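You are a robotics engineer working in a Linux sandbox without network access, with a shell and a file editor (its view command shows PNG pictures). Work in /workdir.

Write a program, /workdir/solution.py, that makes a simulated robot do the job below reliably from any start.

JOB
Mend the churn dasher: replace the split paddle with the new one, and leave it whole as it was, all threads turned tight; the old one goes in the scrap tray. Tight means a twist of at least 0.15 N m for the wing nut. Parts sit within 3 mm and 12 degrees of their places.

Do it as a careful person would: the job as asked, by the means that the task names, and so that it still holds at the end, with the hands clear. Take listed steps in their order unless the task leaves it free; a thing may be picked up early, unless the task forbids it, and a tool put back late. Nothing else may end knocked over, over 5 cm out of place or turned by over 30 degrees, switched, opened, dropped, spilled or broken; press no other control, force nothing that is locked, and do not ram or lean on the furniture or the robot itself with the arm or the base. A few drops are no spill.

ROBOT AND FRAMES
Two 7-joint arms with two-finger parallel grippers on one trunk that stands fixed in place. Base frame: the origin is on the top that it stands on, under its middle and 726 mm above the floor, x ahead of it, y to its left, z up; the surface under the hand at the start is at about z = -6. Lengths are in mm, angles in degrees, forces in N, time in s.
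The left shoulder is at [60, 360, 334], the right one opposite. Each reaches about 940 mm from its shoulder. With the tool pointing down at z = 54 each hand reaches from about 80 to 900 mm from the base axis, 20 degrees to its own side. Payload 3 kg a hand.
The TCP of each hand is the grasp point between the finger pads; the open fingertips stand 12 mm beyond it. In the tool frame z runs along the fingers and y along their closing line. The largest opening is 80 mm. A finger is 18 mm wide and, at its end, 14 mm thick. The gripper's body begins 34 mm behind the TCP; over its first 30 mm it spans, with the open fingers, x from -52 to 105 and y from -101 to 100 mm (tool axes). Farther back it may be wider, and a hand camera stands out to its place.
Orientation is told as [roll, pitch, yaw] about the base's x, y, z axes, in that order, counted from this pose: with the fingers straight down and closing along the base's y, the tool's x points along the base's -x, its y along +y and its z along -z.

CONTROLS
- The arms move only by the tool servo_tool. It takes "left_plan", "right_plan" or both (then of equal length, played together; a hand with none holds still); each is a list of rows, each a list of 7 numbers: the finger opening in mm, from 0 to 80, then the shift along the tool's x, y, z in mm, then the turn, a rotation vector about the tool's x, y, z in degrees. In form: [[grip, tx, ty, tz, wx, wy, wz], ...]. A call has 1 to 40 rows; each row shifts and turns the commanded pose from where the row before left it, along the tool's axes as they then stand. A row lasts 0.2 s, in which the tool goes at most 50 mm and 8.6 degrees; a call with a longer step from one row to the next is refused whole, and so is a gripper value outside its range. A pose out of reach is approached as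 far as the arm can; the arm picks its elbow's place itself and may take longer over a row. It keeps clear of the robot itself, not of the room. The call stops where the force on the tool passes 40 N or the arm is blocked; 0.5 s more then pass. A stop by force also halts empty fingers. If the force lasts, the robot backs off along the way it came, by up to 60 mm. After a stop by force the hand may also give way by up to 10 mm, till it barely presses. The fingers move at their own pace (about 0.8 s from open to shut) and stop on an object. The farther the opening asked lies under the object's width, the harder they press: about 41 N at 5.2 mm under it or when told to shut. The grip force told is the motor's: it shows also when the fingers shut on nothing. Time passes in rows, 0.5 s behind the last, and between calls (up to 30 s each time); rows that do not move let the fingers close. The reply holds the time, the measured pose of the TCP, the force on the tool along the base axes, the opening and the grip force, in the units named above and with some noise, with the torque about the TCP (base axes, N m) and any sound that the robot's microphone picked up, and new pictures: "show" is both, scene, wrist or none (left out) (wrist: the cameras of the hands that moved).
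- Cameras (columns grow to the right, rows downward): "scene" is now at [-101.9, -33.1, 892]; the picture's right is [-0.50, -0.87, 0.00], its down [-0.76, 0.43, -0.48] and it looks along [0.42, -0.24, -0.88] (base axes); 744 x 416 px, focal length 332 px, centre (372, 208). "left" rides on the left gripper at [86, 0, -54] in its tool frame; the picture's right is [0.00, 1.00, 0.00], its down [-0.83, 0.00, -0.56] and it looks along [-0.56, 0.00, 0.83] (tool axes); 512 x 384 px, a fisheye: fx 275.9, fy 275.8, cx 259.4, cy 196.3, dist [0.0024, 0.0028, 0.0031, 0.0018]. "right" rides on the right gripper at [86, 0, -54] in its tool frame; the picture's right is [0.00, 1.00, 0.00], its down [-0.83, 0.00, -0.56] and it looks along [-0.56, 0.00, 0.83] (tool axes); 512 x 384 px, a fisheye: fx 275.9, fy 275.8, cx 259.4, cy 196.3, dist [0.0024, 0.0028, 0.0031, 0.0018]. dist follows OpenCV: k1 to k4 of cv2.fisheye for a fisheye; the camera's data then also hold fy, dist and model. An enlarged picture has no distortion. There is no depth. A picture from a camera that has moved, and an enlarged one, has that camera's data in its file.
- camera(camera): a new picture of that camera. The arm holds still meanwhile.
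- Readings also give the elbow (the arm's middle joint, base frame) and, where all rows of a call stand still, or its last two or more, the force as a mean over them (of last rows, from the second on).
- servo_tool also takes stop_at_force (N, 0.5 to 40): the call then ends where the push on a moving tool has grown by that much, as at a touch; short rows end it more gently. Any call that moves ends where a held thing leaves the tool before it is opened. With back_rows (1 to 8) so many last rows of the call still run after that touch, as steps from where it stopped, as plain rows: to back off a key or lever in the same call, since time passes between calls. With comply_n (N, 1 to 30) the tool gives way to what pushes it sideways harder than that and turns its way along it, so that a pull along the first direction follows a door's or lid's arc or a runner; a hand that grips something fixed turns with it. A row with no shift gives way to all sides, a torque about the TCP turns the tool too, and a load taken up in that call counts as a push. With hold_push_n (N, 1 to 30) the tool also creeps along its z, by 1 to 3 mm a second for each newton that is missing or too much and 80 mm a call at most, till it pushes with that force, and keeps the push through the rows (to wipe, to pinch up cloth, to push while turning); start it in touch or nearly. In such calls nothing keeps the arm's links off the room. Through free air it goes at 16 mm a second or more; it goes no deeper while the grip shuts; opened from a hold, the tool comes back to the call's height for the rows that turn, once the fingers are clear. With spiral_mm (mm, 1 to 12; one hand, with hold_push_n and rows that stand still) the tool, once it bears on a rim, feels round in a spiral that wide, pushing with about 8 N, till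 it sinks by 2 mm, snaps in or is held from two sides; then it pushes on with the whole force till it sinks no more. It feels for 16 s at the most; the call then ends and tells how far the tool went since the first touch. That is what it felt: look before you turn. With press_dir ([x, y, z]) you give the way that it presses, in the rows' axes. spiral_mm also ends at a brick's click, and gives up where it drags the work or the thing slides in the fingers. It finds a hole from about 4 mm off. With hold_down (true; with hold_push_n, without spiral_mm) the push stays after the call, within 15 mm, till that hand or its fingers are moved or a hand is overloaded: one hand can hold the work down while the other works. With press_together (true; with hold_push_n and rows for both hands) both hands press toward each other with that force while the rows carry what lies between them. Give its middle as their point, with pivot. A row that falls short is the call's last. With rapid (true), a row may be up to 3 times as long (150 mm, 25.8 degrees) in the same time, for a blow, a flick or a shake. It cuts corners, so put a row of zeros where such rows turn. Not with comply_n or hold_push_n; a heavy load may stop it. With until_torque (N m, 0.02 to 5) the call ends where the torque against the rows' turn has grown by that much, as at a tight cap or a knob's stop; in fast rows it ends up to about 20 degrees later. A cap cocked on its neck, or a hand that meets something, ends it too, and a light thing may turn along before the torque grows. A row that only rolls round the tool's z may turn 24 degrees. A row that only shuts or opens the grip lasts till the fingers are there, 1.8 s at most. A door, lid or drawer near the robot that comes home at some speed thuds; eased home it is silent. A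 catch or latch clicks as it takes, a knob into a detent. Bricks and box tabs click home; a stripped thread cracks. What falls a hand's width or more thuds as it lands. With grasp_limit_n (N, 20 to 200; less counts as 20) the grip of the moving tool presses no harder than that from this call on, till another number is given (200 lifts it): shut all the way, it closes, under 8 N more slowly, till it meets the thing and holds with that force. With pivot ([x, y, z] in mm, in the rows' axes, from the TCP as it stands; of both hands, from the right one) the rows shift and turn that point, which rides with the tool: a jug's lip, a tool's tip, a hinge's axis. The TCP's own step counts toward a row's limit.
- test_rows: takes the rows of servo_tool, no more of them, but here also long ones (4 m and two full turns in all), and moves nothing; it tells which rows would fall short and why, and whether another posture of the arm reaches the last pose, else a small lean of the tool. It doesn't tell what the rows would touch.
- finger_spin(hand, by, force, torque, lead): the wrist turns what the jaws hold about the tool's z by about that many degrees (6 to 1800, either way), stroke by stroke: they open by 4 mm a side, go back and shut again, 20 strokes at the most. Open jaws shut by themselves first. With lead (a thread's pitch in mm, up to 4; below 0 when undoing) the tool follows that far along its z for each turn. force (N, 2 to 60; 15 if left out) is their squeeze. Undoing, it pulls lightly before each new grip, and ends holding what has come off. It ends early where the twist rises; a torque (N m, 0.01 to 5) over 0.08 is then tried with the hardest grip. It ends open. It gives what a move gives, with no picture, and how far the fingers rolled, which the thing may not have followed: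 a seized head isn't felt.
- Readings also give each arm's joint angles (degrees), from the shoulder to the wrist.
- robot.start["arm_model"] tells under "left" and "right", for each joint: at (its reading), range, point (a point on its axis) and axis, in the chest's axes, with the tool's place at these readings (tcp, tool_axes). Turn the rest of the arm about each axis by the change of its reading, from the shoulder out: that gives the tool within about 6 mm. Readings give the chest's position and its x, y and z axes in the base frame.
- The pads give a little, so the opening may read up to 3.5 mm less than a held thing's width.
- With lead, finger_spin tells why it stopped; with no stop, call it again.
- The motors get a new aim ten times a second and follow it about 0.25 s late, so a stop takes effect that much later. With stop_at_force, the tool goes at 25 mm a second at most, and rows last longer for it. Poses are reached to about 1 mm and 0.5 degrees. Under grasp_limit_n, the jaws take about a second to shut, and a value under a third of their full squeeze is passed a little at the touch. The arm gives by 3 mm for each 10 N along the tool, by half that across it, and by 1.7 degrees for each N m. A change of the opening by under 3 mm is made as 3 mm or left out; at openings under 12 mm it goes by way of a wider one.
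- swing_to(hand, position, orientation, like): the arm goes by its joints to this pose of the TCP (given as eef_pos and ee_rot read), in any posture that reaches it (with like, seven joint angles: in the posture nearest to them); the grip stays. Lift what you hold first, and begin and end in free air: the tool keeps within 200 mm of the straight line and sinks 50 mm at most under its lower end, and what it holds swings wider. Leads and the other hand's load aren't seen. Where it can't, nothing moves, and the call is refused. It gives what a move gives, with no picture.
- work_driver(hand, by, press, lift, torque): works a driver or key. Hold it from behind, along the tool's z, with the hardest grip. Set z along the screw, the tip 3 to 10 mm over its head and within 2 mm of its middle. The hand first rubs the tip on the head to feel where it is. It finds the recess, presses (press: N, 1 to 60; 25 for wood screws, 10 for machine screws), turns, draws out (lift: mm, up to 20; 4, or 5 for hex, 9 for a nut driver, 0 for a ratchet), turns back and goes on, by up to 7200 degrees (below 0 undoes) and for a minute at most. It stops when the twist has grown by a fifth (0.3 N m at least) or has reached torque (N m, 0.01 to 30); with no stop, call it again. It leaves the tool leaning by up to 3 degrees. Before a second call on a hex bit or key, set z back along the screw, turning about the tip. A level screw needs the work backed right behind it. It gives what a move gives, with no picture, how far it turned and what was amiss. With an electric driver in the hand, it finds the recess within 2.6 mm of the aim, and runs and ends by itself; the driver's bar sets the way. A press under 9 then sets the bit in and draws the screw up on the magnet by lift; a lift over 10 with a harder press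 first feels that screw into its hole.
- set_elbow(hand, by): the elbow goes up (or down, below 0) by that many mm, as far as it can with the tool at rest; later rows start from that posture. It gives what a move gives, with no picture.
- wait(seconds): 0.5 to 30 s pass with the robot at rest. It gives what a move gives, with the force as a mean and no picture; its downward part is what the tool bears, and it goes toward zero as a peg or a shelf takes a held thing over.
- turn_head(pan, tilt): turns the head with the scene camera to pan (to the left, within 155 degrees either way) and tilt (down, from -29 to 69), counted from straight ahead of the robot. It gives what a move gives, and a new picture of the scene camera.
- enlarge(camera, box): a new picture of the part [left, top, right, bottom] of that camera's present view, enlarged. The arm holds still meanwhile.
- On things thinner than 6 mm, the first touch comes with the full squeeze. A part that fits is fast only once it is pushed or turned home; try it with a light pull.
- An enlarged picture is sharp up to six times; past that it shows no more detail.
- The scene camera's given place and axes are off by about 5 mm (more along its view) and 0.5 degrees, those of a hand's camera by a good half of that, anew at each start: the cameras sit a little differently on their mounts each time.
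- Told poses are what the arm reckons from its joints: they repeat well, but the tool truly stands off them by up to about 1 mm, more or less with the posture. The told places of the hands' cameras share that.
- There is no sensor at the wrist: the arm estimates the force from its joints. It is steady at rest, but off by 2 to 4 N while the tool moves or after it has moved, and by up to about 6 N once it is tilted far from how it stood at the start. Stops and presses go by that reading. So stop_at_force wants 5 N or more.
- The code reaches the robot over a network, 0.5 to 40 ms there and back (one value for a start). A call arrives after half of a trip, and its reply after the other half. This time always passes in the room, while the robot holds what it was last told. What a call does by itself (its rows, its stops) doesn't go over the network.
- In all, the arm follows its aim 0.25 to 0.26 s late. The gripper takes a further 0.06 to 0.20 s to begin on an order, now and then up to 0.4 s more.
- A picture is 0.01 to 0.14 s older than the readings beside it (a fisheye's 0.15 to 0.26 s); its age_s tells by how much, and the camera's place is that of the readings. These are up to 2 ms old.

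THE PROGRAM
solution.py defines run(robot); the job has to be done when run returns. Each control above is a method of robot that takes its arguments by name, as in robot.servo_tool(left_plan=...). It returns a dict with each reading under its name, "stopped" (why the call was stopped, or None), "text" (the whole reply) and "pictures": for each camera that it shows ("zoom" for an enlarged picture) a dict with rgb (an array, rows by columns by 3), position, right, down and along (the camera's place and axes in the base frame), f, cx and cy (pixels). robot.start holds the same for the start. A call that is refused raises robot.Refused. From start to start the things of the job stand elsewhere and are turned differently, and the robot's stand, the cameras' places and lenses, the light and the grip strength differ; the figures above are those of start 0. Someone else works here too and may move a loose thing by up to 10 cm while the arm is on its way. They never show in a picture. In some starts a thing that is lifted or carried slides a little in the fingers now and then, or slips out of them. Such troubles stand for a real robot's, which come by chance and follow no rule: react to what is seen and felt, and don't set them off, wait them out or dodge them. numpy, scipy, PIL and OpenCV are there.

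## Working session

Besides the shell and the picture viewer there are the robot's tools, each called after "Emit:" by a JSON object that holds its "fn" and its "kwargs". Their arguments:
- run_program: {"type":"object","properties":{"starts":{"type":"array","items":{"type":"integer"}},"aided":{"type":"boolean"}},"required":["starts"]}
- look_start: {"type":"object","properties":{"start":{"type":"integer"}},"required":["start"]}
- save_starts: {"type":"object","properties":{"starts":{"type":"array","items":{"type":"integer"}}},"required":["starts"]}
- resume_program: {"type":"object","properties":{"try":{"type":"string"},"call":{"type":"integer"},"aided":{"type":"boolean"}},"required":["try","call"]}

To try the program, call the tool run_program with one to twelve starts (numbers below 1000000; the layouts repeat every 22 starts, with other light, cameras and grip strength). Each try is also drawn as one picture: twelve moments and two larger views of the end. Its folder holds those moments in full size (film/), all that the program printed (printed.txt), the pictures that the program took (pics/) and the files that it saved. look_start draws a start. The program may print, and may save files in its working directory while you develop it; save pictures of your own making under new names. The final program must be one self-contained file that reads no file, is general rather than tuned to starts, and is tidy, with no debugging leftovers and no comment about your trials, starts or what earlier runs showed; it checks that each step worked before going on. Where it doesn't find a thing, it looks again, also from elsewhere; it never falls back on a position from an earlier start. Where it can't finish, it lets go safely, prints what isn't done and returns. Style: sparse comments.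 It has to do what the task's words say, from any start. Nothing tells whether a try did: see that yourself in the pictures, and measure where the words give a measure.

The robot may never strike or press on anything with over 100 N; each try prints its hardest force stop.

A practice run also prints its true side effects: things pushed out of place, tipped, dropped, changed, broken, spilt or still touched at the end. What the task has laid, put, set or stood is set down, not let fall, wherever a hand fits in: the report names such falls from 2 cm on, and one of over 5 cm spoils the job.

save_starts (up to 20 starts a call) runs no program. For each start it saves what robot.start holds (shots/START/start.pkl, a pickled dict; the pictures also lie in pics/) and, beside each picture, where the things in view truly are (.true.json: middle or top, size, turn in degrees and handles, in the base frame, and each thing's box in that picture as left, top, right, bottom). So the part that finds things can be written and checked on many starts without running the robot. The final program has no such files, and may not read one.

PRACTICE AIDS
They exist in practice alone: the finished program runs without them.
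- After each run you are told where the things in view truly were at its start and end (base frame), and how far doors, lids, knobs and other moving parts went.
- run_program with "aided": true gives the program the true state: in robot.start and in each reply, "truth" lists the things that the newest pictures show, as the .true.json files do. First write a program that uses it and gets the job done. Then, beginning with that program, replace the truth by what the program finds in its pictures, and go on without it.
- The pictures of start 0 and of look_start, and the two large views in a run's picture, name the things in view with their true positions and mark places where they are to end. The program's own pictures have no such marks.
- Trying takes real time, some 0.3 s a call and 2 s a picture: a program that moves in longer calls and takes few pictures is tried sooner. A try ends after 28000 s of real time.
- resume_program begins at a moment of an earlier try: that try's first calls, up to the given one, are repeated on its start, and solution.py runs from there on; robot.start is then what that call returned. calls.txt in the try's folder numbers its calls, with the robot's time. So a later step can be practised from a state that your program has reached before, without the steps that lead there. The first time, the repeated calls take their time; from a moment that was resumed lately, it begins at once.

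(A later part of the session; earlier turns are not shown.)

View /tmp/a.png

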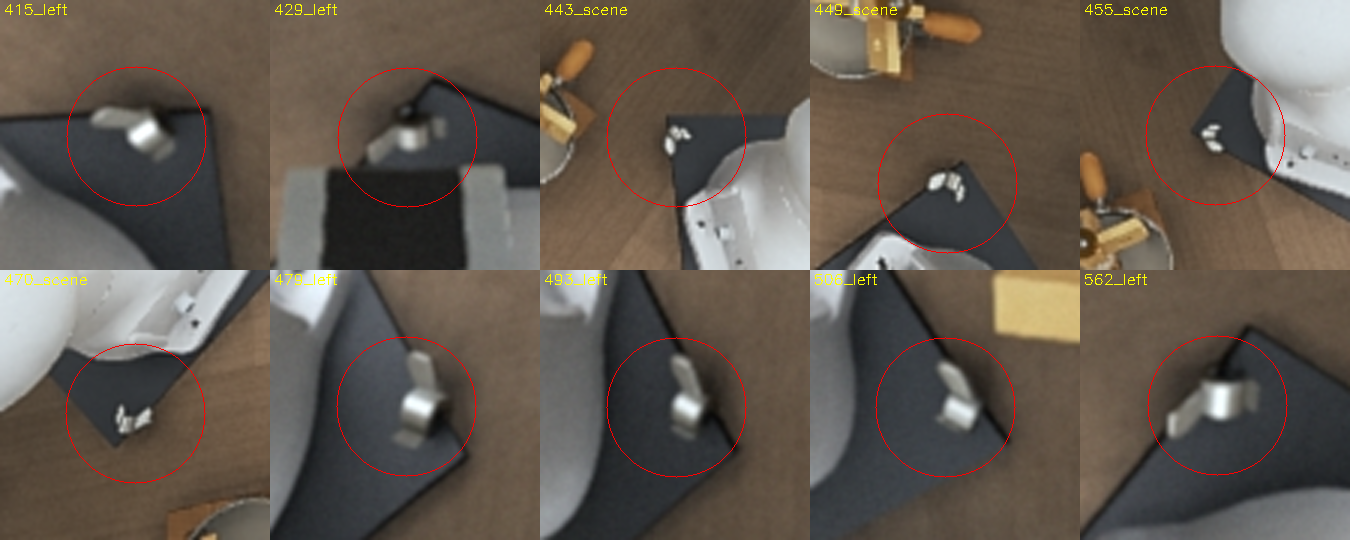

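```bash
cd /workdir && ls && wc -l src/* && cat src/60_room.py && cat src/70_bench.py
```

```text
__pycache__
build.sh
dev
final.py
mont.py
pics
runs
shots
solution.py
src
src_bak_031
start0
v
   82 src/00_head.py
  116 src/10_kin.py
   26 src/15_solid.py
   46 src/20_cam.py
  130 src/25_fit.py
   86 src/30_shapes.py
  114 src/35_spot.py
   93 src/40_things.py
  146 src/50_arm.py
  162 src/60_room.py
  313 src/70_bench.py
  121 src/80_plan.py
  429 src/90_job.py
 1864 total


ROBOT_SOLIDS = [
    drum(53, (-10, 50)), drum(36, (0, 92)), block((-95, 74), (-26, 26), (90, 108)),
    drum(22, (100, 125), frame(-65 * X)), drum(25, (0, 800), frame((-2, 0, 100), turn(Y, -11.2))),
    *[block((-100, 167), (y - 114, y + 114), (-10, 147)) for y in (360, -360)],
]
HEAD = block((-230, -70), (-80, 80), (820, 960))
WORK_MARGINS = np.array([0, 10, 25, 25, 18, 10, 10])
TRAVEL_MARGINS = np.array([0, 12, 35, 35, 30, 28, 22])
STEEP = 52  # with the upper arm leaning more than this, a swing keeps less well to its way
SWEEP = np.array([3, 3, 3, 2, 2, 1, 1])  # how much room a turn of each joint takes


def finger_balls(opening):
    tips = [(x, y, z, 4.5) for x in (4.5, -4.5) for y in (4.5, 10) for z in (7.5, -1)]
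    return [(x, side * (opening / 2 + y), z, r) for side in (1, -1)
            for x, y, z, r in tips + [(0, 14, -12, 10), (0, 18, -26, 12)]]


def load_balls(part, held):
    return [(*point, 2) for point in apply(held, part.shape.points[::12])]


def ball_gaps(centres, radii, others, other_radii):
    """For each ball of each posture, the gap to the nearest of the other balls."""
    squares = norm(centres)[..., None] ** 2 - 2 * centres @ others.swapaxes(-1, -2) + norm(others)[..., None, :] ** 2
    return (np.sqrt(np.maximum(squares, 0)) - other_radii).min(-1) - radii


def squeeze_cost(room):
    """The price of having so little room beyond a margin, or of cutting into it."""
    return 20 / (np.maximum(room, 0) + 10) + (room < 0) * (3 - room / 3)


class Space:
    """What one arm has to keep clear of, and the ways that it can take."""

    def __init__(self, arm, solids, outskirts, other_balls):
        self.arm, self.kin, self.solids = arm, arm.kin, [*solids, *ROBOT_SOLIDS, HEAD]
        self.outskirts, self.other_balls = outskirts, other_balls

    def gaps(self, centres, radii, berth=0):
        return np.minimum(distance(centres, self.solids) - radii, ball_gaps(centres, radii + berth, *self.other_balls))

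    def clearance(self, q, extra=(), last_link=6):
        """The gap around each ball of each posture, and the balls' links."""
        centres, radii, links = self.kin.balls(q, extra)
        keep = (links > 0) & (links <= last_link)
        gaps, hand = np.zeros(centres.shape[:2]), keep & (links >= 5)
        gaps[:, keep] = self.gaps(centres[:, keep], radii[keep])
        gaps[:, hand] = np.minimum(gaps[:, hand], distance(centres[:, hand], self.outskirts) - radii[hand])
        for inner, outer in ((links == 0, links == 4), (links <= 1, hand)):
            own = ball_gaps(centres[:, outer], radii[outer], centres[:, inner], radii[inner])
            gaps[:, outer] = np.minimum(gaps[:, outer], own)
        return gaps[:, keep], links[keep]

    def room(self, q, last_link=5):
        gaps, links = self.clearance(q, (), last_link)
        return (gaps - WORK_MARGINS[links] - 99 * (gaps < 0)).min(1)

    def hand_cost(self, poses, opening, leeway):
        """The price of having the hand at these poses, or None if it does not fit."""
        balls = np.array([*self.kin.covers[-1], *finger_balls(opening)])
        gaps = self.gaps(np.array([apply(T, balls[:, :3]) for T in poses]), balls[:, 3], 13).min(0) + leeway
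        body, fingers = (part.min() for part in np.split(gaps, [len(LINK_BALLS[-1])]))
        return squeeze_cost(2.2 * (body - 3)) if body > -1.5 and fingers > 0.5 else None

    def postures(self, poses, opening, first=None, leeway=0):
        """The postures at the first pose from which the arm can follow the others, with their costs."""
        base = self.hand_cost(poses, opening, leeway)
        if base is None:
            return np.zeros((0, 7)), np.zeros(0)
        q = first = self.kin.postures(poses[0]) if first is None else first
        cost = np.zeros(len(q))
        for T in poses:
            if len(q):
                before, (q, miss) = q, self.kin.follow(q, T)
                room, slack = self.room(q) + 2 * leeway, self.kin.slack(q)
                good = (miss < 1) & (room > -16)
                strain = squeeze_cost(room) + 24 / (slack + 3) + (np.abs(q - before)[:, :6].max(1) / 25) ** 2
                first, q, cost = first[good], q[good], np.maximum(cost, base + strain)[good]
        return first, cost + 3 * ~self.kin.easy(first) + np.maximum(-first[:, 1] - STEEP, 0) / 12

    def confirm(self, poses, opening):
        """Makes sure that the arm, as it stands now, can follow the poses."""
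        if not len(self.postures(poses, opening, self.arm.q[None], 2.5)[0]):
            raise Setback(f"the {self.arm.name} arm has no room to go on from here")


def stops(a, b):
    """Postures on the swing from a to b, near enough for the arm to keep to it: nearer with the upper arm far down."""
    pace = 45 if max(abs(a[1]), abs(b[1])) < STEEP else 18
    return np.linspace(a, b, int(np.abs(b - a)[:6].max() / pace) + 2)[1:]


class Route:
    """A way between two postures in straight, clear swings. Near its ends it may be as tight as they are."""

    def __init__(self, space, start, goal, extra):
        self.space, self.kin, self.ends, self.extra = space, space.kin, np.array([start, goal]), extra
        at_ends, links = space.clearance(self.ends, extra)
        self.least, self.margins = np.minimum(at_ends * 0.6, at_ends - 1), TRAVEL_MARGINS[links]

    def free_share(self, a, b):
        q = np.linspace(a, b, int(np.abs(b - a).max() / 1.5) + 2)
        away = np.abs(q[:, None] - self.ends).max(2, keepdims=True)
        needed = np.minimum(self.margins, (self.least + np.maximum(away - 8, 0)).min(1))
        free = len(q)
        for stride in (7, 1):
            some = slice(0, free + 1, stride)
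            blocked = (self.space.clearance(q[some], self.extra)[0] < needed[some]).any(1)
            if blocked.any():
                free = blocked.argmax() * stride
        return free / len(q)

    def clear(self, a, b):
        return self.free_share(a, b) == 1

    def plain(self):
        """The straight swing, or one between the lifted ends, if that is clear."""
        if self.clear(*self.ends):
            return list(self.ends)
        tools = self.kin.frames(self.ends)[-1]
        for top in tools[:, 2, 3].max() + np.array([0, 50, 120, 220]):
            vias = [self.kin.follow(q, shifted(T, (top - T[2, 3]) * Z))[0][0] for q, T in zip(self.ends, tools)]
            path = [self.ends[0], *vias, self.ends[1]]
            if self.kin.easy(np.array(vias)).all() and all(map(self.clear, path, path[1:])):
                return path

    def explore(self):
        """Grows a tree of swings from each end until the two meet."""
        def grow(tree, toward):
            branch = min(tree, key=lambda branch: np.abs(branch[-1] - toward) @ SWEEP)
            share = self.free_share(branch[-1], toward)
            step = (toward - branch[-1]) * (1 if share == 1 else 0.7 * share)
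            if share == 1 or np.abs(step).max() > 6:
                tree.append(branch + [branch[-1] + step])
            return share == 1

        rng = np.random.default_rng(len(self.space.arm.shunned))
        trees = [[[q]] for q in self.ends]
        for attempt in range(900):
            one, other = trees[attempt % 2], trees[1 - attempt % 2]
            q = rng.normal(one[rng.integers(len(one))][-1], min(20 + attempt / 5, 50))
            q = np.clip(q, self.kin.low + SPARE, self.kin.high - SPARE)
            if self.kin.frames(q)[-1][0, 2, 3] > 200:
                grow(one, q)
                if grow(other, one[-1][-1]):
                    return trees[0][-1] + trees[1][-1][-2::-1]
            self.margins = self.margins * 0.9993
        raise Setback(f"the {self.space.arm.name} arm finds no clear way")

    def postures(self):
        path = self.plain() or self.explore()
        for _ in range(4):
            points = [a + share * (b - a) for a, b in zip(path, path[1:]) for share in (0, 0.4, 0.7)] + path[-1:]
            here, path = len(points) - 1, points[-1:]
            while here:
                here = next((i for i in range(here) if self.clear(points[here], points[i])), here - 1)
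                path.append(points[here])
        return [q for a, b in zip(path, path[1:]) for q in stops(a, b)]


class Bench:
    """What is known of the table and the things on it, and the looks that keep it up to date."""

    def __init__(self, robot):
        self.robot, self.head = robot, Camera(robot, "scene")
        self.arms = [Arm(robot, "left"), Arm(robot, "right")]
        self.stand, self.tray = Thing("dasher", stand_shape()), Thing("scrap tray", tray_shape())
        self.old = paddle("split paddle", Overview.dark, frame(80 * Z))
        self.new = paddle("new paddle", Overview.wood, frame(80 * Z))
        self.nut = wing_nut(frame(173.5 * Z))
        self.upper = paddle("upper paddle", Overview.wood, frame(129.6 * Z, turn(Z, 90)))
        self.upper.sweeps = [DRAG]
        above = [ring("spacer", Overview.white, 6.1, 14, frame(115.7 * Z)), self.upper,
                 ring("brass collar", Overview.brass, 3.3, 8, frame(165.5 * Z)), self.nut]
        self.stack, self.whole = [self.old, *above], [self.new, *above]
        self.things = [self.stand, self.tray, self.old, *self.whole]
        self.leaflets, self.walls, self.workplace, self.spots = [], [], [], np.zeros((0, 3))
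        self.table, self.located = 0.0, False

    def solids(self, *but):
        boards = [solid for T in self.leaflets for solid in placed(T, LEAFLET)]
        return boards + [solid for thing in self.things if thing not in but for solid in thing.solids()]

    def outskirts(self):
        """Away from the job's things, the hands keep high over whatever else may stand there."""
        sides = [turn(Z, yaw) for yaw in range(0, 360, 45)] if self.workplace else []
        return [block((max(self.workplace @ R @ X) + 330, 3000), (-3000, 3000), (-900, 360), frame(R=R)) for R in sides]

    def space(self, arm, *but, resting=True):
        other = self.arms[arm is self.arms[0]]
        centres, radii, _ = other.kin.balls(other.rest if resting else other.q, finger_balls(other.width))
        feet = [apply(part.pose, part.shape.points)[:, 2].min() for part in but if part and part.pose is not None]
        top = block((-3000, 3000), (-3000, 3000), (-900, max(min([self.table, *feet]), self.table - 4)))
        return Space(arm, [*self.solids(*but), *self.walls, top], self.outskirts(), (centres[0], radii))

    def overview(self, view, *but, near=(150, 0)):
        solids, balls = ROBOT_SOLIDS + self.solids(*but), []
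        for arm in self.arms:
            centres, radii, _ = arm.kin.balls(arm.q)
            solids += arm.blockers()
            balls += zip(centres[0], radii)
        return Overview(view, self.table, solids, balls, near)

    def face(self, pan):
        self.head.lens = View(self.robot.turn_head(pan=float(pan), tilt=69)["pictures"]["scene"])
        return self.head.lens

    def tip(self):
        return apply(self.stand.pose, TIP * Z)

    def on_shaft(self, pose):
        return norm(pose[:2, 3] - self.stand.pose[:2, 3]) < 6

    def over_tray(self, point):
        return self.tray.pose is not None and (abs(apply(inverse(self.tray.pose), point)[:2]) < (76, 51)).all()

    def scrapped(self):
        return self.old.pose is not None and self.over_tray(self.old.centre())

    def way_in(self, part, pose, grip):
        """Tool poses from free air down to the grip. At the shaft it starts to one side, to see the tip."""
        T = pose @ grip
        if not self.on_shaft(pose):
            return [shifted(T, rise * Z) for rise in (70, 30, 0)]
        rise = self.tip()[2] + 16 - pose[2, 3]
        aside = (20 * T[:3, 1] - 20 * np.cross(Z, T[:3, 1]) + 6 * Z) * (part is not self.nut)
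        return [shifted(T, rise * Z + aside)] + [shifted(T, share * rise * Z) for share in (1, 0.5, 0)]

    def dasher(self):
        shape = Shape().join(self.stand.shape)
        for part in self.stack:
            shape.join(part.shape, part.seat if part.pose is None else inverse(self.stand.pose) @ part.pose)
        return shape

    def put_dasher(self, T):
        for part in self.stack:
            part.pose = T @ (part.seat if part.pose is None else inverse(self.stand.pose) @ part.pose)
        self.stand.pose, self.table = T, T[2, 3]

    def survey(self):
        """Finds the dasher, the tray, the obstacles and the bare table with the head camera."""
        views, trays, boards = {}, [], []
        for pan in (90, -90, 0, 150, -150):
            views[pan] = self.face(pan)
            seen = self.overview(views[pan])
            trays.append(seen.tray())
            boards.append(seen.leaflet())
            if 0 in views and min(max(score for _, score in found) for found in (trays, boards)) > 0.65:
                break
        T, score = max(trays, key=lambda found: found[1])
        self.tray.pose = T if score > 0.45 else None
        for T, score in sorted(boards, key=lambda found: -found[1]):
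            if score > 0.5 and all(norm(T[:3, 3] - other[:3, 3]) > 350 for other in self.leaflets):
                self.leaflets.append(T)
        log("survey", *[s for _, s in trays + boards])
        votes = [self.overview(view).wall_votes() for view in views.values()]
        self.walls = wall_solids(*map(np.concatenate, zip(*votes)))
        if not any(self.spot_dasher(self.overview(self.face(pan)), least) for least in (0.6, 0.4) for pan in PANS):
            raise Trouble("the dasher is nowhere to be seen")
        any(self.spot(self.new, self.head, self.face(pan), self.stand.pose[:3, 3]) for pan in PANS)
        self.workplace = [thing.centre() for thing in self.things if thing.pose is not None]
        self.find_spots(self.overview(views[0]))
        if self.new.pose is not None:
            self.keep_clear(self.new.centre(), 150, 1.5)
        self.choose_rests()

    def spot_dasher(self, seen, least):
        """Looks closely at each patch of light wood until one is the dasher's upper paddle."""
        for pixel in seen.specks(seen.wood(), 100)[:8]:
            T = frame(seen.view.on_level(pixel, self.table + 158) - 158 * Z)
            close = self.head.zoom(apply(T, [0 * Z, TIP * Z]), 85)
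            for _ in range(2):
                starts = [T @ frame(R=turn(Z, yaw)) for yaw in range(0, 180, 30)]
                T, score = best_fit(close, self.dasher(), starts, freedom([25 * X, 25 * Y], [18 * Z]), ROBOT_SOLIDS)
            log("dasher", T[:3, 3], score)
            if score > least and norm(T[:3, 3]) < 900:
                marks = [lattice(side * np.arange(95, 135, 5), (-9, 0, 9), 35) for side in (1, -1)]
                colours = seen.view.sample(seen.view.pixels(apply(T, marks)))
                crank_side = np.argmax((colours[..., 0] - colours[..., 1]).max(1))
                self.put_dasher(T @ frame(R=turn(Z, 180 * crank_side)))
                return True
        return False

    def spot_tray(self, seen):
        T, score = seen.tray()
        log("spot tray", score, T is not None and T[:3, 3])
        if score > 0.6:
            self.tray.pose = T
            self.workplace.append(self.tray.centre())
        return score > 0.6

    def spot(self, thing, camera, view, near):
        """Searches a whole picture for a loose thing, and takes its pose from a closer look."""
        seen = self.overview(view, self.tray, thing, near=near[:2])
        thing.pose, best = None, max(thing.good_fit, GOOD_FIT)
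        if thing is self.tray:
            return self.spot_tray(seen)
        blockers = ROBOT_SOLIDS + self.solids() + [solid for arm in self.arms for solid in arm.blockers()]
        for pixel in seen.specks(thing.tint(seen), thing.size)[:5]:
            point = self.below(view, pixel, self.table + thing.height / 2)
            point[2] += 4 * self.over_tray(point)
            close = camera.zoom([point + thing.middle], thing.size / 2 + 30)
            starts = [thing.resting(point, turn(Z, yaw) @ R) for R in (np.eye(3), *thing.fallen)
                      for yaw in range(0, 360 if thing is self.nut else 180, 30)]
            reach = 5 + thing.size / 5
            T, score = best_fit(close, thing.shape, starts, freedom([reach * X, reach * Y], [18 * Z]), blockers)
            if score < 0.7 and thing.size > 60 and distance(point, blockers) < 40:
                T, score = max((T, score), self.propped(close, thing, T, blockers), key=lambda found: found[1])
            shown, whole = (len(thing.shape.seen(close, T, hiding)[0]) for hiding in (blockers, ()))
            score *= min(1, 1.3 * shown / (whole + 1))
            log("spot", thing.name, camera.name, T[:3, 3], T[2, :3], score)
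            if score > best:
                thing.pose, best = T, score
            if best > 0.6:
                break
        return thing.pose is not None

    def propped(self, view, part, T, blockers):
        """Fits a part as leaning on something, with one edge on the table. So free a fit counts for less."""
        def footed(T, R):
            level = apply(part.resting(self.table * Z, R), part.middle)[2]
            return part.resting(self.below(view, view.pixels(apply(T, part.middle)), level), R)

        tilts = [turn(turn(Z, yaw) @ X, tilt) for yaw in range(0, 360, 45) for tilt in (15, 35)]
        starts = [footed(T, tilt @ T[:3, :3]) for tilt in tilts]
        T, _ = best_fit(view, part.shape, starts, freedom([15 * X, 15 * Y], 14 * np.eye(3)), blockers)
        T, score = fit(view, part.shape, footed(T, T[:3, :3]), freedom([3 * X, 3 * Y], 4 * np.eye(3)), blockers)
        return T, score - 0.12

    def below(self, view, pixel, level):
        """The point of the table under what shows at the pixel, if that is at this level."""
        return np.r_[view.on_level(pixel, level)[:2], self.table]

    def find_spots(self, seen):
        """Lists bare places to put parts down, priced by how far they lie outside what surely is table."""
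        corners = [(0, 0)] + [apply(T, half * (x, y, 0))[:2] for T, half, _ in self.solids()
                              if T[2, 3] < 30 and norm(T[:3, 3] - self.stand.pose[:3, 3]) < 750
                              for x in (1, -1) for y in (1, -1)]
        hull = cv2.convexHull(np.float32(corners))
        grid = np.dstack(np.meshgrid(np.arange(-300, 800, 3.0), np.arange(-800, 800, 3.0), self.table))
        pixels = seen.view.pixels(grid)
        bare = seen.view.sample(pixels, np.float32(seen.bare())) * seen.view.inside(pixels)
        clean = ndimage.uniform_filter(bare, 27) > 0.985
        spots = [(x, y, -cv2.pointPolygonTest(hull, (x, y), True)) for x, y, _ in grid[::9, ::9][clean[::9, ::9]]]
        self.spots = np.reshape([(x, y, max(out, 0) / 40) for x, y, out in spots if out < 110], (-1, 3))

    def parking(self, part, R=np.eye(3)):
        """Poses in which the part could stand on the table, each with its price."""
        points = self.spots * (1, 1, 0) + (self.table + 15) * Z
        loose = distance(points, self.solids(part, self.stand, *self.stack))
        fixed = distance(points, [*ROBOT_SOLIDS, *self.stand.solids(), *self.walls])
        drawbacks = [self.spots[:, 2], (100 - loose) / 35, (90 - fixed) / 30, (120 - points[:, 0]) / 30]
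        prices = norm(points - self.stand.pose[:3, 3]) / 250 + np.maximum(drawbacks, 0).sum(0)
        roomy = np.minimum(loose, fixed) > part.size / 2 + 25
        return [(prices[i], part.resting(points[i] - 15 * Z, self.stand.pose[:3, :3] @ turn(Z, yaw) @ R))
                for i in np.argsort(prices) if roomy[i] for yaw in range(0, 360, 45)]

    def keep_clear(self, point, radius, price=3):
        self.spots[norm(self.spots[:, :2] - point[:2]) < radius, 2] += price

    def shun(self, arm):
        """Steers later plans away from the posture and the place at which the arm has had a setback."""
        arm.shunned.append(arm.goal)
        self.keep_clear(arm.kin.frames(arm.goal)[-1][0, :3, 3], 50)

    def in_tray(self, part):
        """Poses in which the part could stand or lie in the tray, each with its price."""
        return [(abs(x) / 20 + abs(skew) / 35, self.tray.pose @ part.resting(x * X + 4 * Z, turn(Z, end + skew) @ R))
                for R in (np.eye(3), turn(X, 90), turn(X, -90)) for x in (0, 18, -18)
                for end in (0, 180) for skew in (0, 35, -35)]

    def choose_rests(self, shrug=0):
        """Has each arm rest with its shoulder turned out of the way of the dasher, and by shrug further."""
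        for arm in self.arms:
            toward = (self.stand.pose[:3, 3] - arm.kin.shoulder)[:2]
            facing = arm.kin.sign[0] * heading(toward)
            postures = np.array([REST] + [(facing, -back, 0, back + 40, 0, 100, 0) for back in (50, 30, 10)], float)
            postures[1:, 0] += shrug * (norm(toward) < 250)
            centres, radii, links = arm.kin.balls(postures)
            gaps = (norm(centres[..., :2] - self.stand.pose[:2, 3]) - radii)[:, links <= 1].min(1)
            worth = np.minimum(gaps, 135) - np.arange(4) - 999 * (self.space(arm).room(postures, 6) < 10)
            arm.rest = postures[worth.argmax()]

    def locate(self, arm, spread):
        """Takes the dasher's place and heading from a hand camera that sees all of it; spread widens the search."""
        T = self.stand.pose
        for offsets, reach in ((range(-spread, spread + 1, 40), 20), ([0], 6)):
            view = arm.zoom(apply(T, [70 * Z, TIP * Z]), 65 + offsets[-1])
            starts = [shifted(T, by) for by in lattice(offsets, offsets, 0)]
            T, score = best_fit(view, self.dasher(), starts, reach * freedom([X, Y, Z], [Z / 2]), arm.blockers())
            log("locate", score, T[:3, 3], heading(T[:3, 0]))
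        self.located = score > 0.5
        if self.located:
            self.put_dasher(T)
        return self.located

    def sight_shaft(self, arm):
        """Trims the dasher's place to where this arm, as it stands, sees the tip. Returns the picture."""
        view = arm.zoom([self.tip()], 32)
        ray = unit(view.eye - self.tip())
        slides = [X, Y, Z] if ray[2] < 0.9 and len(self.stack) > 3 else [X, Y]
        T, score = fit(view, self.dasher(), self.stand.pose, 3 * freedom(slides, [Z]), arm.blockers())
        log("shaft", score, T[:3, 3], heading(T[:3, 0]), len(slides))
        if score < 0.24:
            self.located = False
            raise Setback("the dasher is not where it was")
        T = frame(T[:3, 3], self.stand.pose[:3, :3])
        across = unit(np.cross(ray, view.T[:3, :2].T))
        closer, score = fit(view, tip_shape(), T, freedom(1.5 * across), arm.blockers() + self.solids(self.stand))
        log("tip", score, closer[:3, 3] - T[:3, 3])
        self.put_dasher(closer if score > GOOD_FIT and self.nut not in self.stack else T)
        return view

    def sight(self, arm, thing, reach):
        """Corrects a thing's pose from a close look by this arm's camera; false if it is not there."""
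        view = arm.zoom(apply(thing.pose, thing.shape.points), reach + 6)
        turns = [] if thing.round and abs(thing.pose[2, 2]) > 0.9 else [min(reach, 12) * Z]
        for tilts in ([], [12 * X, 12 * Y]):
            ways = freedom([reach * X, reach * Y, min(reach, 5) * Z], turns + tilts)
            T, score = fit(view, thing.shape, thing.pose, ways, arm.blockers() + self.solids(thing))
            if score > 0.6 or thing.pose[2, 2] > 0.9 or thing.round:
                break
        log("sight", thing.name, score, T[:3, 3] - thing.pose[:3, 3], wrap(heading(T[:3, 0]) - heading(thing.pose[:3, 0])))
        thing.lose(thing.pose)
        if score > thing.good_fit:
            thing.pose = T
        return thing.pose is not None

    def inspect(self, arm):
        """Measures how the part lies in the fingers."""
        axes, part, expected = arm.T[:3, :3].T, arm.load, arm.T @ arm.held
        view = arm.zoom(apply(expected, part.shape.points), 14)
        ways = freedom(axes * [[8], [1.5], [8]], [15 * axes[1]] + [35 * expected[:3, 2]] * (part is self.nut))
        near, far = (fit(view, part.shape, expected, share * ways, placed(arm.T, hand_solids(arm.width)))
                     for share in (0.25, 1))
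        T, score = far if far[1] > near[1] + 0.12 else near
        log("near/far", near[1], far[1])
        log("held", part.name, score, (inverse(expected) @ T)[:3, 3], rotvec((inverse(expected) @ T)[:3, :3]))
        if score >= GOOD_FIT:
            arm.held = inverse(arm.T) @ T
        return score >= GOOD_FIT

    def sight_nut(self, arm):
        """Measures how the wing nut stands on the thread; false if it is not there."""
        view = self.sight_shaft(arm)
        starts = [self.stand.pose @ shifted(self.nut.seat, 3 * Z) @ spin for spin in self.nut.turns[:6]]
        T, score = best_fit(view, self.nut.shape, starts, freedom([0.3 * X, 0.3 * Y, 5 * Z], [18 * Z]), arm.blockers())
        log("nut", score, T[:3, 3] - self.stand.pose[:3, 3], heading(T[:3, 0]))
        self.nut.lose(T)
        if score >= GOOD_FIT:
            self.nut.pose = T
        return score >= GOOD_FIT

    def sight_seated(self, arm, part):
        """Looks for the part on its seat, and trims the dasher's height by it; false if it is not there."""
        part.pose = self.stand.pose @ part.seat
        if self.sight(arm, part, 3):
            self.put_dasher(shifted(self.stand.pose, 0.7 * self.rise(part) * Z))
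        return part.pose is not None

    def rise(self, part):
        """How far a part on the shaft stands above its seat."""
        return (part.pose - self.stand.pose @ part.seat)[2, 3]

    def realign(self, shift):
        """Passes a correction of the dasher's place on to the other things that the head camera found."""
        for thing in (self.tray, self.new):
            if thing.pose is not None:
                thing.pose = shifted(thing.pose, shift)
        self.leaflets = [shifted(T, shift) for T in self.leaflets]
        self.spots += shift * (1, 1, 0)
```

```bash
cd /workdir && cat src/80_plan.py
```

```text
Plan = namedtuple("Plan", "cost arm grasp source pick part target place", defaults=[None] * 7)


class Planner:
    """Chooses the arm, the grasp and the postures for taking a part from where it is to a target."""

    def __init__(self, bench, part):
        self.bench, self.part, self.known = bench, part, {}
        self.spaces = {arm: bench.space(arm, part) for arm in bench.arms}

    def cheapest(self, arm, poses, opening, q):
        key = arm, poses[0].tobytes(), len(poses)
            self.known[key] = self.spaces[arm].postures(poses, opening)
        postures, costs = self.known[key]
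        costs = costs + np.abs(postures - q) @ SWEEP / 500
        for bad in arm.shunned[-8:]:
            alike = np.abs(postures - bad) < 25
            costs = costs + 1.5 * alike[:, :6].all(1) + alike.all(1)
        return (costs.min(), postures[costs.argmin()]) if len(costs) else (np.inf, None)

    def reach(self, arm, pose, grasp, q, taking=False):
        poses = self.bench.way_in(self.part, pose, grasp.take if taking else grasp.T)
        if self.bench.on_shaft(pose):
            if not grasp.neat or taking and grasp.take is not grasp.T:
                return np.inf, None
            poses += [moved(poses[-1], pose[:3, 3], np.r_[0, 0, 0, yaw * Z]) for yaw in self.part.sweeps]
        return self.cheapest(arm, poses, grasp.opening, q)

    def picks(self, rough=False):
        for arm in self.bench.arms:
            if arm.load is self.part:
                return [Plan(0, arm, arm.grasp._replace(T=inverse(arm.held)), None, arm.q, self.part)]
        holds, flips = (self.part.pinches(), [np.eye(4)]) if rough else (self.part.grasps, self.part.flips)
        plans = []
        for arm, other in zip(self.bench.arms, self.bench.arms[::-1]):
            change = 1.5 * (np.abs(other.q - other.rest).max() > 25)
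            for grasp, flip in product(holds, flips):
                cost, q = self.reach(arm, self.part.pose @ flip, grasp, arm.q, True)
                if q is not None:
                    plans.append(Plan(cost + grasp.cost + change, arm, grasp, self.part.pose @ flip, q, self.part))
        return sorted(plans, key=lambda plan: plan.cost)

    def direct(self, picks, targets, useful=lambda target: True):
        """The cheapest way to one of the priced targets with a single grasp, or None."""
        options = []
        for pick in picks:
            closing = pick.arm.kin.frames(pick.pick)[-1][0, :3, 1]
            options += [(pick.cost + price + 0.4 * norm(target[:3, :3] @ pick.grasp.T[:3, 1] - closing), pick, target)
                        for price, target in targets]
        best, patience = Plan(np.inf), 40
        for bound, pick, target in sorted(options, key=lambda option: option[0])[:4000]:
            patience -= best.cost < bound + 5
            if bound + 1 > best.cost or not patience:
                break
            cost, q = self.reach(pick.arm, target, pick.grasp, pick.pick) if useful(target) else (np.inf, None)
            if bound + cost < best.cost:
                cost += 2 * (not Route(self.spaces[pick.arm], pick.pick, q, finger_balls(30)).plain())
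                best = min(best, pick._replace(cost=bound + cost, target=target, place=q), key=lambda plan: plan.cost)
        return best if best.arm else None

    def relay(self, picks, R, takers):
        """A way to a place on the table, with the axes R, at which one of the takers can go on."""
        def useful(pose):
            return any(self.reach(arm, pose @ flip, grasp, arm.q, True)[0] + min(grasp.cost, 2) < 6
                       for arm, grasp in takers for flip in self.part.flips)

        return self.direct(picks, self.bench.parking(self.part, R), useful) if takers else None

    def toward(self, targets):
        """A way to a target; else to a place for a change of grasp, to its feet, or at least to more room."""
        part, picks = self.part, self.picks()
        plan = self.direct(picks, targets)
        takers = list(product(self.bench.arms, part.grasps))
        if plan is None or plan.cost > max(14, picks[0].cost + 7):
            for limit in (8,) if plan else (8, 99):
                finishers = [(arm, grasp) for arm, grasp in takers
                             if any(self.reach(arm, target, grasp, arm.q)[0] < limit for _, target in targets[:60])]
                relay = self.relay(picks, np.eye(3), finishers)
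                if relay and (plan is None or relay.cost + 4 < plan.cost):
                    return relay
            if not finishers:
                return plan
        if plan is None and picks and picks[0].grasp.T[2, 2] > -0.6:
            plan = self.direct(picks, self.bench.parking(part, aim(0, 45) @ picks[0].grasp.T[:3, :3].T))
        if plan is None and part.pose is not None:
            plan = self.relay(self.picks(rough=True)[:6], part.pose[:3, :3], takers)
        return plan

    def make_room(self):
        """A way to take the nearest loose part from beside this one."""
        bench, part = self.bench, self.part
        loose = [other for other in bench.whole if other not in (part, *bench.stack) and other.pose is not None]
        gaps = {other: norm(other.centre() - part.centre()) for other in loose if part.pose is not None}
        for other in sorted(gaps, key=gaps.get):
            bench.keep_clear(part.centre(), 200)
            plan = gaps[other] < 200 and Planner(bench, other).toward(bench.parking(other))
            if plan:
                return plan
        if part.pose is not None and part not in bench.stack:
            part.lose(part.pose)
        raise Setback(f"no hand can bring the {part.name} to its place")

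    def at_nut(self):
        """The arm, its posture and the middle of the half turn in which it works the nut."""
        grasp, plans = self.part.grasps[0], []
        for arm, spin in product(self.bench.arms, self.part.turns):
            cost, q = self.reach(arm, self.part.pose @ spin, grasp, arm.q)
            plans.append(Plan(cost, arm, grasp, self.part.pose @ spin, q))
        return min(plans, key=lambda plan: plan.cost)

    def vantage(self, point, span, yaws, leans):
        """An arm and a posture in which its camera looks at the point from span mm away."""
        plans = []
        for arm, yaw, lean in product([arm for arm in self.bench.arms if arm.load] or self.bench.arms, yaws, leans):
            R = aim(yaw, lean)
            cost, q = self.cheapest(arm, [frame(point - R @ apply(arm.mount, span * Z), R)], 80, arm.q)
            plans.append(Plan(cost, arm, pick=q))
        return min(plans, key=lambda plan: plan.cost)
```

```bash
cd /workdir && cat src/90_job.py
```

```text
class Mender:
    """Works through the job, choosing each step from the state of the bench."""

    def __init__(self, robot):
        self.bench = Bench(robot)
        self.arm, self.fumbles, self.shrugs = self.bench.arms[0], 0, None
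        self.tight = self.checked = False

    def left_to_do(self):
        bench = self.bench
        jobs = ["put the split paddle in the scrap tray"] * (not bench.scrapped())
        jobs += [f"fit the {part.name}" for part in bench.whole if part not in bench.stack]
        return jobs + ["tighten the wing nut"] * (not self.tight) + ["check the dasher"] * (not self.checked)

    def work(self):
        bench, setbacks = self.bench, 0
        for arm in bench.arms:
            for q in ((arm.q + arm.rest) / 2, arm.rest):
                arm.swing(q, bench.space(arm, resting=False))
        bench.survey()
        while self.left_to_do():
            try:
                self.step()
            except Setback as setback:
                setbacks += 1
                if setbacks > 25:
                    raise Trouble(setback) from None
                self.recover(setback)

    def recover(self, setback):
        print(f"Trying again: {setback}.")
        log("SETBACK", setback)
        if setback.missing:
            with suppress(Setback):
                self.look_on_shaft(setback.missing)
        self.bench.shun(self.arm)
        self.fumbles += 1
        if self.fumbles % 3 == 0 and self.shrugs:
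            self.bench.choose_rests(next(self.shrugs))

    def locate(self):
        bench = self.bench
        for yaws in (range(0, 360, 30), [0], [90], [180], [270]):
            if self.look_at(apply(bench.stand.pose, 140 * Z), 260, yaws):
                if bench.locate(self.arm, 0) or bench.locate(self.arm, 120):
                    return
        raise Trouble("the hand cameras do not find the dasher")

    def prepare(self):
        """Measures the dasher closely, and finds the rests that leave most room for work on it."""
        bench, costs = self.bench, {}
        rough = bench.stand.pose[:3, 3]
        self.locate()
        bench.realign(bench.stand.pose[:3, 3] - rough)
        for shrug in range(-30, 31, 5):
            bench.choose_rests(shrug)
            costs[shrug] = Planner(bench, bench.nut).at_nut().cost + abs(shrug) / 30
        self.shrugs = cycle(sorted(costs, key=costs.get)[:3])
        bench.choose_rests(next(self.shrugs))

    def step(self):
        bench, held = self.bench, self.arm.load
        lost = [thing for thing in bench.things if thing.pose is None and thing is not held]
        stripped = bench.stack == bench.whole[:len(bench.stack)]
        if not self.shrugs:
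            self.prepare()
        elif not bench.located:
            self.locate()
        elif lost:
            self.find(lost[0])
        elif held is bench.old or not (held or bench.scrapped() or bench.stack[1:] and not stripped):
            self.scrap()
        elif not stripped or held and (held is not bench.whole[len(bench.stack)] or self.fumbles > 1):
            self.set_aside(held or bench.stack[-1])
        elif bench.stack != bench.whole:
            self.put_on(bench.whole[len(bench.stack)])
        elif not self.tight:
            self.work_nut(-1, self.do_up)
        else:
            self.check()

    def swing(self, arm, goal):
        """Takes the arm to the posture; the way is planned anew whenever the arm has strayed from it."""
        space = self.bench.space(arm, resting=False)
        extra = finger_balls(arm.width) + (load_balls(arm.load, arm.held) if arm.load else [])
        for _ in range(6):
            for q in Route(space, arm.q, goal, extra).postures():
                arm.swing(q, space)
                log("swing", arm.name, q, np.abs(arm.q - q).max(), arm.stray(q), arm.q)
                if arm.stray(q) > 20:
                    break
            if np.allclose(q, goal) and arm.stray(goal) < 45:
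                return
        raise Setback(f"the {arm.name} arm does not keep to its way")

    def rest(self, *but):
        for arm in self.bench.arms:
            if arm not in but and np.abs(arm.q - arm.rest).max() > 12:
                self.swing(arm, arm.rest)

    def travel(self, arm, goal):
        self.rest(arm)
        self.arm, arm.goal = arm, goal
        if not arm.calibrated and not arm.load:
            arm.calibrate()
        self.swing(arm, goal)

    def look_at(self, point, span, yaws, leans=(-15, 0)):
        plan = Planner(self.bench, None).vantage(point, span, yaws, leans)
        if plan.pick is not None:
            self.travel(plan.arm, plan.pick)
        return plan.pick is not None

    @contextmanager
    def reaching(self, opening):
        """However the work below ends, the hand rises to its present height, opened unless it holds a part."""
        height = self.arm.T[2, 3]
        try:
            yield
        finally:
            self.rise(height, opening)

    def rise(self, height, opening):
        arm = self.arm
        if not arm.load and arm.opening != opening:
            arm.grip(opening)
        top = shifted(arm.T, max(height - arm.T[2, 3], 0) * Z)
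        try:
            if all(arm.feel(top, force=12) for _ in range(3)):
                if arm.load:
                    arm.lose("is stuck")
                raise Trouble(f"the {arm.name} hand is caught")
        except Setback as setback:
            if setback.missing:
                self.rise(height, opening)
            raise

    def shaft_views(self):
        """The arm as it stands, then an arm that looks at the shaft from one side and from the other."""
        yield self.arm
        for yaws in (range(0, 180, 30), range(180, 360, 30)):
            if self.look_at(self.bench.tip(), 180, yaws):
                yield self.arm

    def look_on_shaft(self, part):
        """A part that was let go or lost over the shaft counts as fitted if it is seen on its seat."""
        bench = self.bench
        if norm(self.arm.T[:2, 3] - bench.tip()[:2]) < 60:
            for arm in self.shaft_views():
                if bench.sight_nut(arm) if part is bench.nut else bench.sight_seated(arm, part):
                    bench.stack.append(part)
                    return

    def leads(self, thing):
        """Places to search for a lost thing, the likeliest first."""
        bench, last = self.bench, thing.last * (1, 1, 0)
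        if bench.spot(thing, self.arm, self.arm.view(), last):
            yield thing.centre()
        yield last
        for pan in PANS:
            self.rest()
            if bench.spot(thing, bench.head, bench.face(pan), last):
                yield thing.centre()
        for reach, yaw in product((120, 350), range(0, 360, 60)):
            yield last + turn(Z, yaw) @ X * reach

    def find(self, thing):
        """A thing counts as found once two looks from different places agree."""
        for point in self.leads(thing):
            for span in (230, 180):
                thing.pose = None
                with suppress(Setback):
                    if self.look_at(point, span + thing.size, range(0, 360, 30), (0, 20)):
                        self.bench.spot(thing, self.arm, self.arm.view(), point)
                if thing.pose is None:
                    break
                if norm((thing.centre() - point)[:2]) < 20:
                    self.bench.workplace.append(point)
                    return
                point = thing.centre()
        raise Trouble(f"the {thing.name} is nowhere to be seen")

    def fetch(self, part, targets):
        """Gets the part into a hand and carries it to over one of the targets, by way of the table if need be."""
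        for _ in range(8):
            if self.arm.load is not part and part.pose is None:
                self.find(part)
            planner = Planner(self.bench, part)
            plan = planner.toward(targets) or planner.make_room()
            log("plan", plan.part.name, plan.cost, plan.arm.name, plan.grasp.T[:3, 3], plan.grasp.T[2, 2], plan.target[:3, 3])
            if self.arm.load is not part:
                self.pick(plan)
            self.travel(plan.arm, plan.place)
            if any(plan.target is target for _, target in targets):
                return plan
            self.put_down(plan)
        raise Trouble(f"no hand gets a good hold of the {part.name}")

    def way_in(self, part, pose, grip, opening):
        """The tool's way to the part's pose as it has just been measured, once it proves to be free."""
        way = self.bench.way_in(part, pose, grip)[1:]
        self.bench.space(self.arm, part).confirm(way, opening)
        return way

    def pick(self, plan):
        bench, arm, grasp, part = self.bench, plan.arm, plan.grasp, plan.part
        part.pose = plan.source
        self.travel(arm, plan.pick)
        arm.grip(grasp.opening)
        with self.reaching(grasp.opening):
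            for reach in (12, 4):
                if part in bench.stack:
                    bench.sight_shaft(arm)
                elif not bench.sight(arm, part, reach):
                    raise Setback(f"the {part.name} is not where it was")
                way = self.way_in(part, part.pose, grasp.take, grasp.opening)
                arm.move(way[0], pace=5.0, stop_at_force=12)
            arm.feel(shifted(way[-1], 6 * Z))
            arm.feel(shifted(way[-1], -2.5 * Z * (part.pose[2, 2] < 0.5)), 1.5, 6)
            self.close(way[-1], grasp, part)
            arm.hold(part, grasp)
            self.fumbles = 0
            if part in bench.stack:
                bench.stack.remove(part)

    def close(self, T, grasp, part):
        arm = self.arm
        if norm(arm.T[:3, 3] - T[:3, 3] + Z) < (3.5 if grasp.neat else 5.5):
            arm.grip(0)
        log('gripped', arm.width, arm.T[:3, 3] - T[:3, 3])
        if not (grasp.width - 3.5 if grasp.neat else 3) < arm.width < grasp.width + 2.5:
            raise Setback(f"the fingers missed the {part.name}")

    def unspun(self, target):
        """The target, turned about the upright to how the held part points now."""
        spin = rotvec((self.arm.T @ self.arm.held)[:3, :3] @ target[:3, :3].T)[2]
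        return frame(target[:3, 3], turn(Z, spin) @ target[:3, :3])

    def lower(self, T, leeway):
        """Lowers the held part until it bears on something; true if that is within leeway of the tool pose T."""
        arm = self.arm
        for _ in range(3):
            if arm.T[2, 3] > T[2, 3] + leeway + 5 and arm.feel(shifted(T, (leeway + 2) * Z)):
                log("bumped", arm.T[:3, 3] - T[:3, 3], arm.force)
                continue
            touched = arm.feel(shifted(T, -(leeway + 4) * Z), 1.2, 6)
            log("lowered", touched, arm.T[:3, 3] - T[:3, 3], arm.force)
            if arm.T[2, 3] < T[2, 3] + 1.5:
                return touched or arm.T[2, 3] > T[2, 3] - leeway
        return arm.T[2, 3] < T[2, 3] + leeway

    def put_down(self, plan):
        bench, arm, part = self.bench, self.arm, self.arm.load
        leeway = 4 if bench.inspect(arm) else 12
        T = self.way_in(part, self.unspun(plan.target), inverse(arm.held), plan.grasp.opening)[-1]
        with self.reaching(plan.grasp.opening):
            arm.move(shifted(T, 55 * Z))
            if not self.lower(T, leeway + 3 * self.fumbles):
                if part is bench.old:
                    bench.tray.lose(bench.tray.pose)
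                raise Setback(f"the {part.name} found no footing")
            arm.load, part.pose = None, arm.T @ arm.held
        if abs(part.pose[2, :3]).max() < 0.98:
            part.lose(part.pose)
        else:
            bench.sight(arm, part, 4)

    def set_aside(self, part):
        if part is self.bench.nut and part in self.bench.stack:
            self.work_nut(1, self.undo)
        self.put_down(self.fetch(part, self.bench.parking(part)))

    def scrap(self):
        bench, tray = self.bench, self.bench.tray
        plan, expected = self.fetch(bench.old, bench.in_tray(bench.old)), tray.pose
        if not bench.sight(self.arm, tray, 25):
            raise Setback("the scrap tray is not where it was")
        self.put_down(plan._replace(target=tray.pose @ inverse(expected) @ plan.target))

    def put_on(self, part):
        bench = self.bench
        plan = self.fetch(part, [(0, bench.stand.pose @ part.seat @ spin) for spin in part.turns])
        arm, seat = self.arm, inverse(bench.stand.pose) @ plan.target
        if part is bench.nut:
            arm.roll(90)
        with self.reaching(plan.grasp.opening):
            bench.sight_shaft(arm)
            if not bench.inspect(arm):
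                raise Setback(f"the {part.name} has shifted in the fingers")
            target = bench.stand.pose @ seat if len(part.turns) == 2 else self.unspun(bench.stand.pose @ seat)
            T = self.way_in(part, target, inverse(arm.held), plan.grasp.opening)[-1]
            over = TIP - seat[2, 3]
            arm.move(shifted(T, (over + 10) * Z))
            for height in (5, 3, 2):
                arm.move(shifted(T, (over + height) * Z))
                log("hover", arm.T[:3, 3] - T[:3, 3] - over * Z)
            arm.feel(shifted(T, (over - 7) * Z), 1.0, 6)
            depth = over - (arm.T[2, 3] - T[2, 3])
            log("entered", depth, arm.T[:3, 3] - T[:3, 3], arm.force)
            if depth < 1.5:
                raise Setback(f"the {part.name} missed the shaft")
            if part is bench.nut:
                self.start_thread()
            elif not self.lower(T, 3):
                raise Setback(f"the {part.name} did not go down to its seat")
            arm.load = None
            if part is bench.upper:
                arm.wind(bench.tip(), DRAG)
        self.look_on_shaft(part)
        if part not in bench.stack:
            raise Setback(f"the {part.name} is not on its seat")

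    def comes_off(self):
        """Pulls lightly at the nut in the fingers; if the thread holds it, the pull is taken back."""
        arm, start = self.arm, self.arm.T
        arm.rows([(0, 0, -1.75, 0, 0, 0)] * 2)
        log("pull", arm.T[2, 3] - start[2, 3], arm.force)
        if arm.T[2, 3] - start[2, 3] > 0.8 and not arm.feel(shifted(start, 9 * Z), 1.0, 6):
            return True
        arm.rows([(0, 0, 3, 0, 0, 0)])
        return False

    def start_thread(self):
        arm, nut = self.arm, self.bench.nut
        arm.load = None
        arm.wind(self.bench.tip(), -180, until_torque=0.6)
        log("wound", arm.force, arm.moment)
        if self.comes_off():
            arm.load = nut
            raise Setback("the wing nut did not catch the thread")

    def work_nut(self, way, stroke):
        """Turns the nut by half turns, up the thread (way 1) or down (-1), until a stroke reports success."""
        bench, nut = self.bench, self.bench.nut
        _, arm, grasp, source, posture, *_ = Planner(bench, nut).at_nut()
        if posture is None:
            raise Trouble("no hand can turn the wing nut")
        self.travel(arm, posture)
        if not bench.sight_nut(arm):
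            bench.stack.remove(nut)
            raise Setback("the wing nut is not to be seen on the shaft", nut)
        rise = np.clip(bench.rise(nut), 0, 7)
        angle = wrap(heading(nut.pose[:3, 0]) - heading(source[:3, 0]), 180)
        with self.reaching(grasp.opening):
            for _ in range(24):
                T = frame(apply(bench.stand.pose @ nut.seat, rise * Z), turn(Z, angle) @ source[:3, :3]) @ grasp.T
                arm.grip(grasp.opening)
                arm.roll(angle - wrap(heading(arm.T[:3, 0]) - heading(source[:3, 0])))
                for _ in range(3):
                    if norm(arm.T[:3, 3] - T[:3, 3]) > 1:
                        arm.feel(T)
                log("at nut", rise, arm.T[:3, 3] - T[:3, 3])
                self.close(T, grasp, nut)
                if stroke(90 * way - angle, rise):
                    return
                rise, angle = np.clip(rise + PITCH * (90 * way - angle) / 360, 0, 7), -90 * way
            raise Setback("the wing nut turns without end")

    def undo(self, angle, rise):
        arm, nut = self.arm, self.bench.nut
        if arm.roll(angle, until_torque=2.5):
            raise Setback("the wing nut does not give")
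        if rise > 3.5 and self.comes_off():
            arm.hold(nut, nut.grasps[0])
            self.bench.stack.remove(nut)
        return arm.load is nut

    def do_up(self, angle, rise):
        """A stroke that stops is proved by two short pushes: the twist is the torque that goes as the fingers open."""
        arm, end = self.arm, heading(self.arm.T[:3, 0]) + angle
        while arm.roll(angle, 23.0 if rise > 2 else 10.0, until_torque=4 * TIGHT):
            angle = wrap(end - heading(arm.T[:3, 0]) + 90) - 80
            log("stop", arm.moment[2], angle)
            if angle > 2:
                break
            loaded = []
            for _ in range(2):
                arm.roll(-5)
                loaded.append(arm.moment[2])
            arm.grip(30)
            twist = np.mean(loaded) - arm.twist()
            log("twist", np.mean(loaded), twist)
            self.tight = twist > 2 * TIGHT
            if self.tight:
                break
            arm.grip(0)
        return self.tight

    def check(self):
        """A nut that has bound above its seat is taken off again."""
        bench, nut = self.bench, self.bench.nut
        for arm in self.shaft_views():
            nut.pose = bench.stand.pose @ nut.seat
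            if bench.sight_nut(arm) and bench.rise(nut) < 2.5:
                log("final rise", bench.rise(nut))
                self.checked = True
                return
        self.tight, nut.pose = False, bench.stand.pose @ nut.seat
        self.set_aside(nut)
        raise Setback("the wing nut did not go down to its seat")

    def withdraw(self):
        """Sets down whatever is still held, and takes the hands clear."""
        arm, mishaps = self.arm, (Setback, Trouble, self.bench.robot.Refused)
        for _ in range(3):
            with suppress(*mishaps):
                if arm.load:
                    self.set_aside(arm.load)
        with suppress(*mishaps):
            if arm.load:
                with self.reaching(arm.width + 20):
                    arm.feel(shifted(arm.T, (self.bench.table - arm.T[2, 3]) * Z))
                    arm.load = None
        with suppress(*mishaps):
            self.rest()


def run(robot):
    mender = Mender(robot)
    try:
        mender.work()
    except Exception as trouble:
        log("TROUBLE", trouble, __import__("traceback").format_exc())
        print(f"Stopped: {trouble}. Not done: {', '.join(mender.left_to_do())}.")
    else:
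        print("The dasher is mended and the split paddle is in the scrap tray.")
    mender.withdraw()
```

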